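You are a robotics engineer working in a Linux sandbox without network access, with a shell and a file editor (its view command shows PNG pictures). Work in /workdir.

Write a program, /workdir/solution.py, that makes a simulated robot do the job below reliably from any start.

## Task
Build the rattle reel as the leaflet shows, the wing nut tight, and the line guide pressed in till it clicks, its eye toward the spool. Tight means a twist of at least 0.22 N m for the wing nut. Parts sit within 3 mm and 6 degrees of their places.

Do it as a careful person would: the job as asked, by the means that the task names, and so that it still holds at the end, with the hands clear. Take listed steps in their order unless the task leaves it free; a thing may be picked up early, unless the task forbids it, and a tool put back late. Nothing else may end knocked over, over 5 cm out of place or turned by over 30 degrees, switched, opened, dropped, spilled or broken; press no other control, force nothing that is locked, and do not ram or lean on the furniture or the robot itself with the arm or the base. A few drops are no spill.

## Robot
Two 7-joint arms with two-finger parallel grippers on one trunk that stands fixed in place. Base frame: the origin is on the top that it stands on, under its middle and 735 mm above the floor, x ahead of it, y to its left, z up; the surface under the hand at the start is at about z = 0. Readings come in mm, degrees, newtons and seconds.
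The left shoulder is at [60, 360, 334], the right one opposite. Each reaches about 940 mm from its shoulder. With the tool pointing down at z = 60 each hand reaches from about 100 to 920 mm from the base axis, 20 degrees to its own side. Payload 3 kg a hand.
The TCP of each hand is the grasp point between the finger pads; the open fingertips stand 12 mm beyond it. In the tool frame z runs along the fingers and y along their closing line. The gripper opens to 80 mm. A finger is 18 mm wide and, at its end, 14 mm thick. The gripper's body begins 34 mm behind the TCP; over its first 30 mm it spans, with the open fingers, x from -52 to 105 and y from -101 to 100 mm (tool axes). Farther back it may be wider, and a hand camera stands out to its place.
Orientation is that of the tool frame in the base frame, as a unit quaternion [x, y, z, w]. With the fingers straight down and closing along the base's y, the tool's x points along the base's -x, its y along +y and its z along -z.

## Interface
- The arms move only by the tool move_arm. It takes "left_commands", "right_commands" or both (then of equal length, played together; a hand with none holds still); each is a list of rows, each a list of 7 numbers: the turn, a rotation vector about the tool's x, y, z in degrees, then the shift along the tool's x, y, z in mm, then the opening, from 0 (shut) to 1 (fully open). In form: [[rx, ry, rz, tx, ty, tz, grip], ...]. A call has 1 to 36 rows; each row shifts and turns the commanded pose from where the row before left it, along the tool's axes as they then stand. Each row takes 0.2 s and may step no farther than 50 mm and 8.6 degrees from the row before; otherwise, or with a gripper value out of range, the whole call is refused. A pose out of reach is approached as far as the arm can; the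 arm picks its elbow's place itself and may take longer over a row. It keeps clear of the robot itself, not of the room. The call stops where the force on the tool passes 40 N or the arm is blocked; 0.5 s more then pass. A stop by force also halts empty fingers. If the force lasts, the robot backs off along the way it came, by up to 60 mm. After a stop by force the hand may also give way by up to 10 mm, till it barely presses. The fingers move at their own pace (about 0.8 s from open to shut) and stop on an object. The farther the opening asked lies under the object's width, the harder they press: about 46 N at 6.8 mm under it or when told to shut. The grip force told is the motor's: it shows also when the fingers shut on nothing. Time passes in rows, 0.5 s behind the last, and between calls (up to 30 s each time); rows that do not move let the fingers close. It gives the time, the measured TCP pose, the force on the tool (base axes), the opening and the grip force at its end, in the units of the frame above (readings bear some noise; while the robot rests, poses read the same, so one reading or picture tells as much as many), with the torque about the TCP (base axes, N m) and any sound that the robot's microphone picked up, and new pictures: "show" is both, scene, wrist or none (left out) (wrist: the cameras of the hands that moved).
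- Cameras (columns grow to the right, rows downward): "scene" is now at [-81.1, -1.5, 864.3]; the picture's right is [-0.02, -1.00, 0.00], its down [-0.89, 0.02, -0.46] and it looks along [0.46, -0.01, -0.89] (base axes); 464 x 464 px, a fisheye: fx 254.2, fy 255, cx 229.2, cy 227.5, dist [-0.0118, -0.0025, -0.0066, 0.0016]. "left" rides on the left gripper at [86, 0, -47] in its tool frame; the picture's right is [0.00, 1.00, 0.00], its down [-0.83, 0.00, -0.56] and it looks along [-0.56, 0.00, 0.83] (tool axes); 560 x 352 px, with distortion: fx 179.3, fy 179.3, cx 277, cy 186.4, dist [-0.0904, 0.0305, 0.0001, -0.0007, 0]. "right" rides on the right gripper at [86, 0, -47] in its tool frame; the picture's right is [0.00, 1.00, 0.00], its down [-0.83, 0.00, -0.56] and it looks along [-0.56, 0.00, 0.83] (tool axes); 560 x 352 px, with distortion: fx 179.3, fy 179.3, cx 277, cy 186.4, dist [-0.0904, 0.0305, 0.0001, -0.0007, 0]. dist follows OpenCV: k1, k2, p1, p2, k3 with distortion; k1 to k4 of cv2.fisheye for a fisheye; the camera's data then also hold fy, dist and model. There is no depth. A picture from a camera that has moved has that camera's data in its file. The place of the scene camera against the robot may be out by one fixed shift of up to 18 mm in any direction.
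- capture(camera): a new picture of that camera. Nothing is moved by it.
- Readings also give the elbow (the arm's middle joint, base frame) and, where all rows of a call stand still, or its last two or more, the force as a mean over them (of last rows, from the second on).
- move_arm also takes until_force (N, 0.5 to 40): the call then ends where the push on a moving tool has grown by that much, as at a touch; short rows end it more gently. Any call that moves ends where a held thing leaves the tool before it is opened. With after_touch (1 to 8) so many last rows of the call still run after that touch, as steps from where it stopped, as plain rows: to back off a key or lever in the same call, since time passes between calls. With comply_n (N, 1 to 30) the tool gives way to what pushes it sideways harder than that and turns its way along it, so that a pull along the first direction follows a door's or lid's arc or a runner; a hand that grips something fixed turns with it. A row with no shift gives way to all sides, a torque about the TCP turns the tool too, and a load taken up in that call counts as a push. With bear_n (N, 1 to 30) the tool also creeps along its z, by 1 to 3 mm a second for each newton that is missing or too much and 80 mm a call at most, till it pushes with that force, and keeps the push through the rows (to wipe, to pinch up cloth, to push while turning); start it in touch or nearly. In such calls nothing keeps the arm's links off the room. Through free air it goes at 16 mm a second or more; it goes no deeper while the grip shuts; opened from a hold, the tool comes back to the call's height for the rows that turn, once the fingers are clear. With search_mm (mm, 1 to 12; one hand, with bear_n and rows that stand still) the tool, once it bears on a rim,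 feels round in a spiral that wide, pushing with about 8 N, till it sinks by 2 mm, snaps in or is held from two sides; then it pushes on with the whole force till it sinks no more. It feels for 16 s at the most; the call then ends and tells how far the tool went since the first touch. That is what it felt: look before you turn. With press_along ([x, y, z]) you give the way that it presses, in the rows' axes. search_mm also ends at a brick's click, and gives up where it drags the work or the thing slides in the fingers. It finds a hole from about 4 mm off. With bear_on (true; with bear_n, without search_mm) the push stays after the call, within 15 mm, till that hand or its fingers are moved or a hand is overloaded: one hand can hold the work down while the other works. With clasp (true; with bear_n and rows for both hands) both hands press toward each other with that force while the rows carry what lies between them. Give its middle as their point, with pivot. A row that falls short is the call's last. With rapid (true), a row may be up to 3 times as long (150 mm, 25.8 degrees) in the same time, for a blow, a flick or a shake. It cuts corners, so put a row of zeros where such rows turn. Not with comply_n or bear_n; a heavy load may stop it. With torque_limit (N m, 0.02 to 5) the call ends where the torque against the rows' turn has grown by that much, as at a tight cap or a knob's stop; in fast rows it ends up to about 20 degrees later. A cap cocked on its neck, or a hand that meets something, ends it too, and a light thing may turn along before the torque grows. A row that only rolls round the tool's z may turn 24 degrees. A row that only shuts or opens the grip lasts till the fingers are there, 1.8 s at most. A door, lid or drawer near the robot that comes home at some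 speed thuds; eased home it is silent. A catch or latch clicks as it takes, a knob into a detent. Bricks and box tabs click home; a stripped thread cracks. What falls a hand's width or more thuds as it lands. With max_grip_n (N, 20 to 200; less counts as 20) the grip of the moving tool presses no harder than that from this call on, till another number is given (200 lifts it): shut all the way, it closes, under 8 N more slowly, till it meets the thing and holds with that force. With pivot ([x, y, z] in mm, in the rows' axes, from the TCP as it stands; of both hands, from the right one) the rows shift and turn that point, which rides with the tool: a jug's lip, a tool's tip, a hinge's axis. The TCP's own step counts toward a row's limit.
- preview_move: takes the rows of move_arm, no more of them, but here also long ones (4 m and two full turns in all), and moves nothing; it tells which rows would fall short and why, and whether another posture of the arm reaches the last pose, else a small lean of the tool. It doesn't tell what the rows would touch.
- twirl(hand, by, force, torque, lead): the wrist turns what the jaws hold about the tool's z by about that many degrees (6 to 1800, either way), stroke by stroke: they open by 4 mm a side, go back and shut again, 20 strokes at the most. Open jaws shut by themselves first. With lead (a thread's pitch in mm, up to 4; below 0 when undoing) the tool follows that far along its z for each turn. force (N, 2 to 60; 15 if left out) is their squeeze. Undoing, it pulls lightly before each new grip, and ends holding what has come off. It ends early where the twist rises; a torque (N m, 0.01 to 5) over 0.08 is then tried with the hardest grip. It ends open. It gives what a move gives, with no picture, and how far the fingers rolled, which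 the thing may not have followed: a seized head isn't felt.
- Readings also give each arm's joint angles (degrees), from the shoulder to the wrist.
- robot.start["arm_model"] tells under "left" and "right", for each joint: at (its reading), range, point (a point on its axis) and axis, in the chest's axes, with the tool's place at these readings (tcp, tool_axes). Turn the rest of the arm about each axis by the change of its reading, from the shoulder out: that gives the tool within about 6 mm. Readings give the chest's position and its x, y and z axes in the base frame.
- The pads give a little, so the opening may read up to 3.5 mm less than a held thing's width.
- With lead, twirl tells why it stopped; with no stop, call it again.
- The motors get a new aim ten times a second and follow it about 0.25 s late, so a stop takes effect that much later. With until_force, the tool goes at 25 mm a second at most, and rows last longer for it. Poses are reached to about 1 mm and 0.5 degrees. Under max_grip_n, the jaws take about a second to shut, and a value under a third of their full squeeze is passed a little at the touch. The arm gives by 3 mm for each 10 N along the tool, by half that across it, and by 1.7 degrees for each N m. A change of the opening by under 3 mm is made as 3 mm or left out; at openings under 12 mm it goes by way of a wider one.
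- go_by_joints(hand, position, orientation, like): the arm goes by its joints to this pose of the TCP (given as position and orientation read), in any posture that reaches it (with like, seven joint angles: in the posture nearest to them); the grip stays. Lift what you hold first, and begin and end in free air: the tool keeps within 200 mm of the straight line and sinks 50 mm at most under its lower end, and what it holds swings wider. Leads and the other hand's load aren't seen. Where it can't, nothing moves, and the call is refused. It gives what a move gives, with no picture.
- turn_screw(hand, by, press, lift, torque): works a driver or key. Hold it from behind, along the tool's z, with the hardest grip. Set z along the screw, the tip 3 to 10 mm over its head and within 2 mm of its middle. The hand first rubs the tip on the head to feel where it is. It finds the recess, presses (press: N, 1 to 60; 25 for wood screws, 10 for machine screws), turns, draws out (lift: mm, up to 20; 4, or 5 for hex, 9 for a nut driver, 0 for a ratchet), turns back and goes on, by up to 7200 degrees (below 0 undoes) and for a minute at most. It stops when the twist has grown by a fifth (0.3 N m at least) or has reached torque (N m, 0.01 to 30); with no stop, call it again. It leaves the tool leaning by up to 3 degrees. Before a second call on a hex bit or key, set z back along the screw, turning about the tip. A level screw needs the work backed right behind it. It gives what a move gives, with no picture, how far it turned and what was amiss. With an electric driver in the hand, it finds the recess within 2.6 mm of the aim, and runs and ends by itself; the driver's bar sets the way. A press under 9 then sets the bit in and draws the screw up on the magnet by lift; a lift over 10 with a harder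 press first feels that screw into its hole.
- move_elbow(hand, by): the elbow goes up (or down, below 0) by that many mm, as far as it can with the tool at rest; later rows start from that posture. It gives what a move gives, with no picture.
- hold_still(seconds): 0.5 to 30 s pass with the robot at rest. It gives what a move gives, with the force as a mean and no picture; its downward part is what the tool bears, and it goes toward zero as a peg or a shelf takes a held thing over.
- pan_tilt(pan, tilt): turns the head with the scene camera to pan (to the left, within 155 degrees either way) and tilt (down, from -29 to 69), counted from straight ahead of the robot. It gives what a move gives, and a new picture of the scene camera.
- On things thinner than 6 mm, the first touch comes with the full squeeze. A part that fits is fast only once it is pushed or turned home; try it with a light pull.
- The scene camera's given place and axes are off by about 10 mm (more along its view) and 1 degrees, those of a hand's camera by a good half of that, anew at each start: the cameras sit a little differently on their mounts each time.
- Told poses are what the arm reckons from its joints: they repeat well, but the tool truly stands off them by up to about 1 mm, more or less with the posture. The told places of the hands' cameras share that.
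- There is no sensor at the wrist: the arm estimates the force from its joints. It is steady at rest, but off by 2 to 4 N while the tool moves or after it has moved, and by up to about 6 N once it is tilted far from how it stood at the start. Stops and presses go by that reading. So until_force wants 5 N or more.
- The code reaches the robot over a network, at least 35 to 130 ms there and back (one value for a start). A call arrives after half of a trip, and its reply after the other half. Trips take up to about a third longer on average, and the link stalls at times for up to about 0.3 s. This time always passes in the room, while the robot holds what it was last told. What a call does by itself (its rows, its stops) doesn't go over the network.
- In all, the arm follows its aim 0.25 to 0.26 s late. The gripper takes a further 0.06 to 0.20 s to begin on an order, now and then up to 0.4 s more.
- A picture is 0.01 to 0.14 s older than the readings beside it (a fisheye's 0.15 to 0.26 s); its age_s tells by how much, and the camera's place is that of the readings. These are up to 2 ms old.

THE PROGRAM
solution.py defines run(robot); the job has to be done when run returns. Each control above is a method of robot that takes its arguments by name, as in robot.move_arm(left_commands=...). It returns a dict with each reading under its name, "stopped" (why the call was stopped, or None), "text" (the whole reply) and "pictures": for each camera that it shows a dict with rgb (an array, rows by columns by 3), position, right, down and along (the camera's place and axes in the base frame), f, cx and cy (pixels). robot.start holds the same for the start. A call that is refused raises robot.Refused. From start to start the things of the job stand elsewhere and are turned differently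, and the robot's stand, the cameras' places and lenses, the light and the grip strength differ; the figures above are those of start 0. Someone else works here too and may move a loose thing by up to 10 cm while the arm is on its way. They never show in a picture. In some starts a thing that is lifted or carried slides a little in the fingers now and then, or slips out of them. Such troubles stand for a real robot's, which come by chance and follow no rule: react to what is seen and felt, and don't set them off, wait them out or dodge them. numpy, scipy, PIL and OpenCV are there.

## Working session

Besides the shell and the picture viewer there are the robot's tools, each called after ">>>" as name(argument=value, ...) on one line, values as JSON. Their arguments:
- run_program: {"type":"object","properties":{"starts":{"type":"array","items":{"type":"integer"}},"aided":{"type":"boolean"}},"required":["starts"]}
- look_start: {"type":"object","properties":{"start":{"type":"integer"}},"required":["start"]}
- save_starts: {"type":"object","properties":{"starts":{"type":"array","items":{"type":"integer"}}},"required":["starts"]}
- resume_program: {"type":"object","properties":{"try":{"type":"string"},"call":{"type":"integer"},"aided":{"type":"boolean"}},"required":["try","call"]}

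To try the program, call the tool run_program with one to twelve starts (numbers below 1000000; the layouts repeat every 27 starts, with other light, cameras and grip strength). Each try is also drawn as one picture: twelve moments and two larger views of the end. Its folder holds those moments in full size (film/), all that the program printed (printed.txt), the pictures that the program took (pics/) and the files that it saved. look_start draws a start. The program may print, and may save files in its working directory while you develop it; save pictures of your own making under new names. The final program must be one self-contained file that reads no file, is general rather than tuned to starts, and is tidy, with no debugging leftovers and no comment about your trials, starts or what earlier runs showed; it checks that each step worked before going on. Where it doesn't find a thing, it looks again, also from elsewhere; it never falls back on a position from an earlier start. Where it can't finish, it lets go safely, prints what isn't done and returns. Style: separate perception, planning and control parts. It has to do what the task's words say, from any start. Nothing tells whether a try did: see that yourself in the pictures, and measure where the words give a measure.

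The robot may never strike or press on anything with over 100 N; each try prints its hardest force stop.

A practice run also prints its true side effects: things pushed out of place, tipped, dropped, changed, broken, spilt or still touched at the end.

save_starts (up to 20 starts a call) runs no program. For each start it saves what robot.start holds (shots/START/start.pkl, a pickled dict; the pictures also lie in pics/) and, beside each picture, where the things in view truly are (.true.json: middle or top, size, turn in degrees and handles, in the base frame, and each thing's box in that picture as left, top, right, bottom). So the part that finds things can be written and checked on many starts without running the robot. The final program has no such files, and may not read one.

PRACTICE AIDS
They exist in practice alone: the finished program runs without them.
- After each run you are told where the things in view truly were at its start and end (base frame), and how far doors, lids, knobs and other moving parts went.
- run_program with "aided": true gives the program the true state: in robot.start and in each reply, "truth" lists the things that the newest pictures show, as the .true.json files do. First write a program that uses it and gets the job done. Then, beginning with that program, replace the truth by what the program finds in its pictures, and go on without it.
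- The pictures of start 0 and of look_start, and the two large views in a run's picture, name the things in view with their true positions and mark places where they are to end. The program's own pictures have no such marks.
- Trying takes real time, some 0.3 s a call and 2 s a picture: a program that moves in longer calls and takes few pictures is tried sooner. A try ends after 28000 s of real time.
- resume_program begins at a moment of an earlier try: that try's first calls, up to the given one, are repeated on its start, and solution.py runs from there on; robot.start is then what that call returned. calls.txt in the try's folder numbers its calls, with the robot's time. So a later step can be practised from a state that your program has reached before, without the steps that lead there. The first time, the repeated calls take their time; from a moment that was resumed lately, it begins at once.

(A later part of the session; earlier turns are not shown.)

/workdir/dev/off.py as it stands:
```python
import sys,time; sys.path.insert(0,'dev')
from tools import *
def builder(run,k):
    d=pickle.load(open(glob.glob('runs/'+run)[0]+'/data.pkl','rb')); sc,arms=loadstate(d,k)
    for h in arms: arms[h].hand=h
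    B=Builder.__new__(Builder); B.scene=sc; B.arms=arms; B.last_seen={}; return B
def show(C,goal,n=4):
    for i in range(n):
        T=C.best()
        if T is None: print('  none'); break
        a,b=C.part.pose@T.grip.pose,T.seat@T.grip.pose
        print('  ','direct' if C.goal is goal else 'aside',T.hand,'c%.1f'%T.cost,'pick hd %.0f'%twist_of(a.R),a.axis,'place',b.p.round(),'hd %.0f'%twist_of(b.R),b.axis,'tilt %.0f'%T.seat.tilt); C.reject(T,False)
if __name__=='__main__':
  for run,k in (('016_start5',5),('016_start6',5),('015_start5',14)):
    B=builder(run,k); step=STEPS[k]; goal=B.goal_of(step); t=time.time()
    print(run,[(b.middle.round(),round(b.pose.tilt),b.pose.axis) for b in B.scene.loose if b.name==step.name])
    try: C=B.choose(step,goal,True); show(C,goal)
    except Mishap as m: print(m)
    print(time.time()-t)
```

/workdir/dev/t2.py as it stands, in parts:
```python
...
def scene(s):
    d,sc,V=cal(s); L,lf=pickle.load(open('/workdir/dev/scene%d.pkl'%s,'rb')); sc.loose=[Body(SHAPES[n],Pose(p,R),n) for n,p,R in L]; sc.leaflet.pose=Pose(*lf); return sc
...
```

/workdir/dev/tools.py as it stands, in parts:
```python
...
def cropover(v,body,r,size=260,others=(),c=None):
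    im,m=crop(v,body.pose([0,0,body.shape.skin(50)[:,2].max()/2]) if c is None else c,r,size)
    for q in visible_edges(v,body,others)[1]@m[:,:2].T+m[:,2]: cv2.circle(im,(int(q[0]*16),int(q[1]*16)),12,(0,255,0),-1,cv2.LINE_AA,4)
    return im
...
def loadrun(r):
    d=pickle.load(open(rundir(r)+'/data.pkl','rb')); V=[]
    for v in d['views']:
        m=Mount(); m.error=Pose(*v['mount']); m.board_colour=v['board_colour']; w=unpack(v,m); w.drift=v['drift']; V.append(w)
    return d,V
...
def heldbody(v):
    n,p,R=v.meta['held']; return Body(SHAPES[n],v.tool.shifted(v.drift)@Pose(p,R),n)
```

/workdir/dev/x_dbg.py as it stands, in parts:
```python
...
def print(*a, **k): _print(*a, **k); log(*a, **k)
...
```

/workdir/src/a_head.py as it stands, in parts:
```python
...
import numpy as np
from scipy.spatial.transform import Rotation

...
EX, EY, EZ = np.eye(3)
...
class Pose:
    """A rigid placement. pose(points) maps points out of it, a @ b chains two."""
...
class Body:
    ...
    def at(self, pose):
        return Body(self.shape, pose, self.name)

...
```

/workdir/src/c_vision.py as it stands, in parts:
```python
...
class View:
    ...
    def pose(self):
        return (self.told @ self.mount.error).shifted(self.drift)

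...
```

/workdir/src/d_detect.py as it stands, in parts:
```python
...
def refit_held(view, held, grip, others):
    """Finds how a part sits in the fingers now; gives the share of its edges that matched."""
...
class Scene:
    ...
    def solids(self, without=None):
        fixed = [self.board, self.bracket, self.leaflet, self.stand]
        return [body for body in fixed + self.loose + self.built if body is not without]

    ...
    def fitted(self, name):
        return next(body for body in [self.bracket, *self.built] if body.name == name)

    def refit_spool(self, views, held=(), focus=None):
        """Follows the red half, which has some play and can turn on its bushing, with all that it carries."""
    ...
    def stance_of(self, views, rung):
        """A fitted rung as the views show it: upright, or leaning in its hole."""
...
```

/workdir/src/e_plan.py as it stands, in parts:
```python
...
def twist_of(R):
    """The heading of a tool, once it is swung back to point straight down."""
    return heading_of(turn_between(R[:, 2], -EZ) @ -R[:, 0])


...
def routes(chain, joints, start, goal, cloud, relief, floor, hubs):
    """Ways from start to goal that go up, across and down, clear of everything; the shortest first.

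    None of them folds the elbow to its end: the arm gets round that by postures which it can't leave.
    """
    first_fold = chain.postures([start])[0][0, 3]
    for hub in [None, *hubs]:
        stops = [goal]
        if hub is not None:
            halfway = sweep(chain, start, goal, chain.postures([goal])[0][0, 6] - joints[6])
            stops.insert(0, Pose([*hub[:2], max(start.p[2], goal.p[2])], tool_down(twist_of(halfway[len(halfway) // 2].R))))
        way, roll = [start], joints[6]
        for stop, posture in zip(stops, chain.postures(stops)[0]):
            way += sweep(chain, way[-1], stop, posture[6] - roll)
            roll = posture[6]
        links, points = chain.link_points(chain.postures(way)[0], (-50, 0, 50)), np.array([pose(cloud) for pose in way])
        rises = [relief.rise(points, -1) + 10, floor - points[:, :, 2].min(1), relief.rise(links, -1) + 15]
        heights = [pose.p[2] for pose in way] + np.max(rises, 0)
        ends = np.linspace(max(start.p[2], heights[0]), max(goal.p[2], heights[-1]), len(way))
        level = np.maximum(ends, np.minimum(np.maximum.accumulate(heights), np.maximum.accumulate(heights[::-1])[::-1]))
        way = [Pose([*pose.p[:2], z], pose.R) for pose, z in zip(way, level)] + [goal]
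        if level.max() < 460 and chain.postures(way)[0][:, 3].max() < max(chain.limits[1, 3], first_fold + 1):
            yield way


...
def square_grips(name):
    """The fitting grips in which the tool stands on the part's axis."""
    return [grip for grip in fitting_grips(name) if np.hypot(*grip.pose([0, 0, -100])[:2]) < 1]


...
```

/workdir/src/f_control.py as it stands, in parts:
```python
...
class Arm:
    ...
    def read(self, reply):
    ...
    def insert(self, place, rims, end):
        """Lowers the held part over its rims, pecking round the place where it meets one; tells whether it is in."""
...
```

```bash
cd /workdir && cut -c1-200 runs/029_start6/log.txt | head -50
```

```text
 take l c0.3 lean 2 hd -25>-30 fall 0 agr 0.67 moved [-1.2 -0.1 -0. ] w 16.8/18
 held 0.68 d [ 1.1 -0.1 -0.5] [-0.4  8.8 -1.1] off [-0.2  1.2 -0.5] 
  touch holding [ 0.  -0.2 15.3] F [0.1 1.2 0.4]
  touch holding [ 0.2  0.3 15.4] F [0.2 1.7 0.9]
  touch holding [-1.  -0.4 14.1] F [-0.7  0.4  0.1]
  touch holding [-0.  -0.6 15.1] F [-0.6  0.  -0.6]
  touch holding [-0.5 -0.1 14.8] F [-0.3  1.4 -0.5]
  touch holding [-0.6 -0.1 13.2] F [-2.7  0.6 -0.7]
  touch holding [ 0.2 -0.3 15.1] F [-0.4 -0.3 -1.7]
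  touch holding [-0.6 -0.1 15.1] F [-0.5 -0.3 -0.7]
  touch holding [-0.3  0.3 14. ] F [-2.1  1.3 -0.7]
  touch holding [ 0.1 -0.2 14.9] F [-2.  -0.1 -0.2]
  touch holding [ 0.1 -0.2 15.2] F [ 0.2 -0.1 -0.8]
  touch holding [-1.5  0.5  9.1] F [-4.6  1.9 -1.8]
  stroke (179.77091798334303, False) [ 304.1 -214.1  137.3] [-0.4 -1.1 -0.2] 0.0 16.6 [ 52.8 -88.6]
  stroke (180.4581232793513, False) [ 304.2 -214.2  137.8] [-2.9 -0.9 -0.2] 0.11 16.5 [ 52.8 -89.8]
  stroke (180.22906186813162, False) [ 303.9 -213.7  137.3] [-2.3  0.2 -0.7] 0.08 16.5 [ 52.9 -89. ]
  stroke (179.8854771928095, False) [ 304.4 -214.8  136.6] [-2.4  1.1 -0.2] 0.05 16.3 [ 53.1 -89.4]
  stroke (179.77093813186838, False) [ 304.  -214.   136.1] [ 0.3  1.2 -1.5] 0.06 15.7 [ 52.5 -89.2]
  stroke (180.4581017600956, False) [ 304.1 -214.6  134.9] [-4.3  0.3  0.6] 0.1 15.7 [ 53.  -89.4]
  stroke (180.1145283012488, False) [ 303.8 -213.8  134.8] [-3.2 -2.3  0.8] -0.01 15.7 [ 52.4 -89.2]
  stroke (180.34355102603047, False) [ 304.1 -214.   134.1] [ 1.2 -1.4 -0.7] 0.0 15.7 [ 52.8 -89.3]
  stroke (180.34353317398052, False) [ 304.2 -214.   132.9] [-2.4 -1.7 -0.1] 0.03 15.7 [ 53.1 -89.2]
  stroke (180.22901608920705, False) [ 304.  -214.   132.1] [-2.1 -1.6 -0.5] 0.02 15.7 [ 52.2 -89.4]
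  stroke (180.2290035032105, False) [ 304.6 -214.6  132. ] [-2.1  2.6 -2. ] 0.05 15.7 [ 52.9 -89.5]
  stroke (58.484083584738954, True) [ 304.2 -214.   131.1] [-1.  -0.5 -0.1] 0.6 16.6 [32.  20.8]
  tight True [ 0.2 -0.3  0.6] [-0.2  0.4  1.7]
 seen False 0.42 n155 [-0.1  0.  -0.1] true (array([ 0.2, -1.5, -0.9]), 153.0, 0)
 seen False 0.44 n172 [-0.  -0.1  0.5] true (array([ 0.2, -1.5, -0.9]), 153.0, 0)
 seen False 0.45 n167 [-0.2 -0.2  0.3] true (array([ 0.2, -1.5, -0.9]), 153.0, 0)
 seen False 0.40 n172 [ 0.3 -0.6 -0. ] true (array([ 0.2, -1.5, -0.9]), 153.0, 0)
 search wing nut 4 []
The wing nut was felt to go in, but can't be seen there.
 take l c3.6 lean 19 hd -46>-45 fall 0 agr 0.75 moved [ 0.3 -0.2 -0. ] w 12.0/13
  ODD 529 ['stops so far: 1, the hardest at 40 N'] ['stops so far']
Trying again: the arm didn't get there with the guide.
  ODD 531 ['stops so far: 1, the hardest at 40 N'] ['stops so far']
  ODD 532 ['stops so far: 1, the hardest at 40 N'] ['stops so far']
  ODD 533 ['stops so far: 1, the hardest at 40 N'] ['stops so far']
  ODD 534 ['stops so far: 1, the hardest at 40 N'] ['stops so far']
  ODD 535 ['stops so far: 1, the hardest at 40 N'] ['stops so far']
  ODD 536 ['stops so far: 1, the hardest at 40 N'] ['stops so far']
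 search guide 1 [(array([ 503., -229.,   39.]), 90)]
FAIL at  ne 2035, in build     raise Stuck(f"the {step.name} isn't in its place") <run_path>.Stuck: the guide isn't in its place 
Traceback (most recent call last):
  File "solution.py", line 2121, in run
    if 'experiment' in globals(): experiment(B); first = 99; k = 98
                                  ~~~~~~~~~~^^^
  File "solution.py", line 2137, in experiment
    B.build(STEPS[14]); B.build(STEPS[15])
```

```bash
cd /workdir && sed -n 520,536p runs/029_start6/calls.txt | tr '\n' ';'; ls runs/029_start6/film; cat > dev/t.py <<'EOF'
import sys; sys.path.insert(0,'dev')
from off import *
d,V=loadrun(29)
for p in d['previews'][-5:]:
    print(p[:4], len(p[4]), p[5][:100])
    T=Pose(p[1],Rotation.from_quat(p[2]).as_matrix())
    for r in p[4]:
        T=T@Pose(r[3:6],Rotation.from_rotvec(r[:3],degrees=True).as_matrix()); print('    ',T.p.round(),round(twist_of(T.R)),end='')
    print()
EOF
python3 dev/t.py
```

```text
520 883.5 s preview_move;521 889.3 s move_arm;522 889.5 s preview_move;523 890.3 s move_arm;524 891.3 s move_arm;525 894.1 s move_arm;526 895.8 s move_arm;527 897.6 s move_arm;528 897.9 s preview_move;529 900.7 s move_arm;530 901.4 s preview_move;531 903.8 s move_arm;532 906.0 s move_arm;533 907.2 s move_arm;534 908.7 s move_arm;535 910.1 s move_arm;536 910.9 s move_arm;00_630s.png
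01_664s.png
02_664s.png
03_699s.png
04_738s.png
05_780s.png
06_780s.png
07_821s.png
08_864s.png
09_910s.png
10_910s.png
11_911s.png
('left', [304.1, -215.1, 197.2], [0.86, 0.494, 0.11, -0.066], [34.6, 34.2, 42.0, 98.6, -35.0, 70.2, -30.2]) 14 every row is in reach
     [ 304. -215.  197.] -120     [ 304. -215.  197.] -128     [ 304. -215.  197.] -135     [ 304. -215.  197.] -143     [ 304. -215.  197.] -150     [ 304. -215.  197.] -158     [ 304. -215.  197.] -165     [ 304. -215.  197.] -173     [ 304. -215.  197.] 180     [ 304. -215.  197.] 172     [ 304. -215.  197.] 165     [ 304. -215.  196.] 157     [ 304. -215.  196.] 150     [ 304. -215.  196.] 150
('left', [304.4, -215.3, 196.1], [0.921, -0.248, 0.29, 0.078], [26.9, 23.2, 43.1, 121.6, -78.4, 34.7, -80.8]) 16 every row is in reach
     [ 304. -215.  196.] 150     [ 310. -224.  192.] 157     [ 315. -232.  189.] 164     [ 325. -249.  181.] 179     [ 336. -265.  174.] -167     [ 346. -282.  168.] -153     [ 357. -299.  166.] -138     [ 367. -315.  152.] -124     [ 378. -332.  144.] -110     [ 389. -349.  137.] -95     [ 399. -365.  130.] -81     [ 410. -382.  122.] -67     [ 420. -399.  115.] -52     [ 425. -407.  111.] -45     [ 425. -407.  111.] -45     [ 425. -407.   54.] -45
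('left', [425.5, -407.2, 111.3], [0.378, 0.909, -0.066, 0.161], [50.5, 70.8, 31.0, 49.4, -45.4, 49.8, 37.7]) 12 every row is in reach
     [ 426. -407.   54.] -45     [ 425. -407.  150.] -45     [ 403. -375.  150.] -45     [ 380. -344.  150.] -45     [ 357. -312.  150.] -45     [ 334. -280.  150.] -45     [ 312. -249.  161.] -45     [ 289. -217.  161.] -45     [ 266. -186.  150.] -45     [ 244. -154.  150.] -45     [ 244. -154.   78.] -45     [ 244. -154.   59.] -45
('left', [426.9, -407.7, 81.8], [0.383, 0.907, -0.067, 0.16], [51.7, 74.3, 29.6, 46.6, -44.7, 48.2, 36.5]) 10 every row is in reach
     [ 427. -408.  123.] -46     [ 404. -376.  123.] -46     [ 381. -345.  123.] -46     [ 359. -313.  139.] -46     [ 336. -281.  139.] -45     [ 313. -250.  152.] -45     [ 290. -218.  184.] -45     [ 267. -187.  147.] -45     [ 245. -155.  123.] -45     [ 245. -155.   80.] -45
('left', [274.7, -199.3, 168.7], [0.378, 0.907, -0.073, 0.17], [32.2, 21.4, 35.5, 126.3, -52.5, 23.6, 64.9]) 9 every row is in reach
     [ 275. -199.  184.] -45     [ 310. -206.  184.] -43     [ 345. -212.  166.] -41     [ 380. -218.  158.] -39     [ 416. -224.  149.] -37     [ 451. -230.  140.] -34     [ 486. -237.  131.] -32     [ 521. -243.  123.] -30     [ 521. -243.   93.] -30
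```

```bash
cd /workdir && python3 - <<'EOF'
p='src/e_plan.py'; s=open(p).read()
s=s.replace('''        heights = [pose.p[2] for pose in way] + np.max(rises, 0)
''','''        heights = maximum_filter1d([pose.p[2] for pose in way] + np.max(rises, 0), 3)
''')
open(p,'w').write(s)
p='src/a_head.py'; s=open(p).read()
s=s.replace("from scipy.spatial","from scipy.ndimage import maximum_filter1d\nfrom scipy.spatial")
open(p,'w').write(s)
EOF
cat > dev/t.py <<'EOF'
import sys; sys.path.insert(0,'dev')
from off import *
ims=[]
for r in (27,29):
    d,V=loadrun(r); B=builder('018_start6',14)
    v=[v for v in V if v.meta['held'] and v.meta['held'][0]=='wing nut'][0]
    h=heldbody(v); g=square_grips('wing nut')[0]
    print([t for t in v.meta['truth'] if t['name']=='wing nut'][0]['tilt'], h.pose.tilt)
    ims.append(cropover(v,h,32,400,[],h.middle)); 
    h2=h.at(h.pose); print(refit_held(v,h2,g,B.scene.solids()),h2.pose.tilt); ims.append(cropover(v,h2,32,400,[],h.middle))
cv2.imwrite('/workdir/pics/a.png',np.hstack(ims)[:,:,::-1])
EOF
python3 dev/t.py
```

```text
3 0.10306875771967423
0.6319677233695984 0.454698125647831
3 0.17206002523121547
0.5963379144668579 1.3329337908360122
```

View /workdir/pics/a.png

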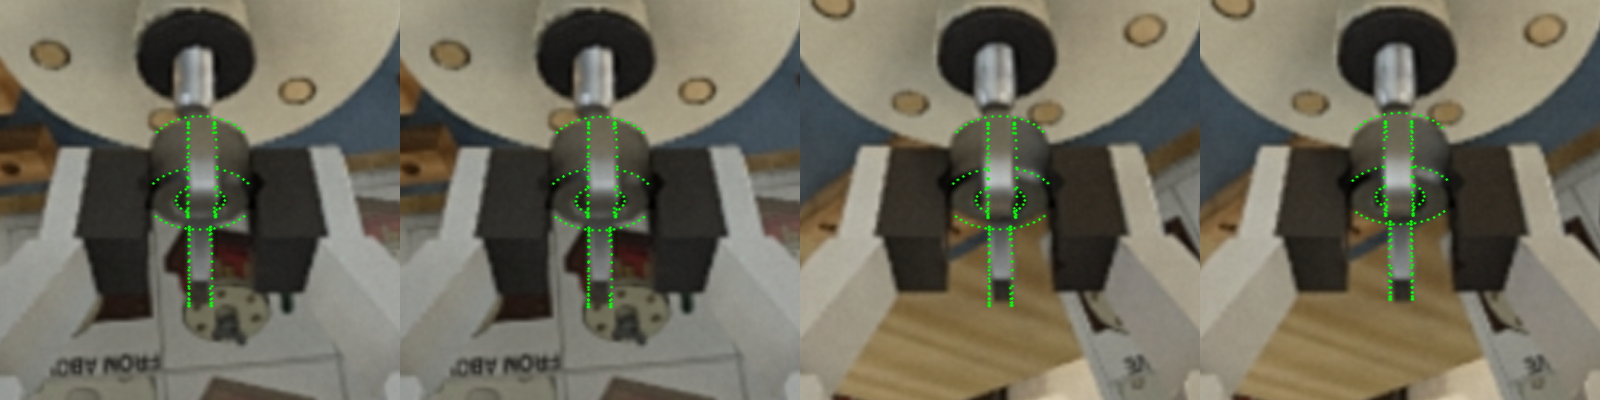

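```bash
cd /workdir && cat > dev/t.py <<'EOF'
import sys; sys.path.insert(0,'dev')
from off import *
d,V=loadrun(21); B=builder('018_start5',12); sc=B.scene
print([(t['centre'],t['tilt']) for t in V[0].meta['truth'] if t['name']=='spool rung'])
print([(round(twist_of(v.tool.R)),v.tool.p.round()) for v in V])
for idx in ([0],[1],[2],[0,2],[0,1],[3,4],[0,1,2]):
    B=builder('018_start5',12); sc=B.scene; t=time.time()
    vs=[V[i] for i in idx]; sc.refit_spool(vs)
    out=[]
    for r in [b for b in sc.built if b.name=='rung']:
        s,b=sc.stance_of(vs,r); out.append('%.2f/%.0f(%.2f)'%(s,b.pose.tilt,sc.shares[0]))
    print(idx,'yaw %.1f'%sc.fitted('red half').pose.yaw,out,round(time.time()-t,1))
ims=[cropover(v,sc.fitted('red half'),75,320,sc.solids(),sc.axle+70*EZ) for v in V[:5]]
cv2.imwrite('/workdir/pics/a.png',np.hstack(ims)[:,:,::-1])
EOF
python3 dev/t.py
```

```text
[([298.0, -252.0, 73.0], 13), ([312.0, -179.0, 73.0], 0), ([339.0, -206.0, 73.0], 0), ([266.0, -226.0, 73.0], 0), ([275.0, -189.0, 73.0], 0), ([330.0, -242.0, 73.0], 0)]
[(-45, array([ 325., -236.,  152.])), (45, array([ 325., -194.,  151.])), (135, array([ 282., -194.,  151.])), (-45, array([ 303., -214.,  151.])), (135, array([ 303., -214.,  151.]))]
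[0] yaw 75.8 ['0.99/0(0.99)', '0.96/0(0.96)', '0.91/0(0.91)', '0.82/13(0.37)', '0.97/0(0.97)', '1.00/1(1.00)'] 0.8
[1] yaw 75.8 ['1.00/1(1.00)', '0.93/1(0.93)', '0.98/0(0.98)', '0.97/13(0.40)', '0.91/0(0.91)', '0.99/1(0.99)'] 0.8
[2] yaw 75.8 ['0.90/1(0.90)', '0.89/1(0.89)', '0.94/0(0.94)', '0.97/13(0.51)', '0.99/0(0.99)', '1.00/0(1.00)'] 0.8
[0, 2] yaw 75.8 ['0.85/1(0.85)', '0.88/1(0.88)', '0.86/0(0.86)', '0.89/13(0.31)', '0.90/0(0.90)', '0.93/0(0.93)'] 1.6
[0, 1] yaw 75.8 ['0.99/0(0.99)', '0.91/1(0.91)', '0.89/0(0.89)', '0.89/13(0.36)', '0.90/0(0.90)', '0.92/0(0.92)'] 1.6
[3, 4] yaw 75.7 ['0.85/1(0.85)', '0.85/1(0.85)', '0.91/1(0.91)', '0.92/13(0.20)', '0.97/0(0.97)', '0.95/0(0.93)'] 1.6
[0, 1, 2] yaw 75.8 ['0.88/1(0.88)', '0.86/1(0.86)', '0.89/0(0.89)', '0.89/13(0.30)', '0.87/0(0.87)', '0.91/1(0.91)'] 2.3
```

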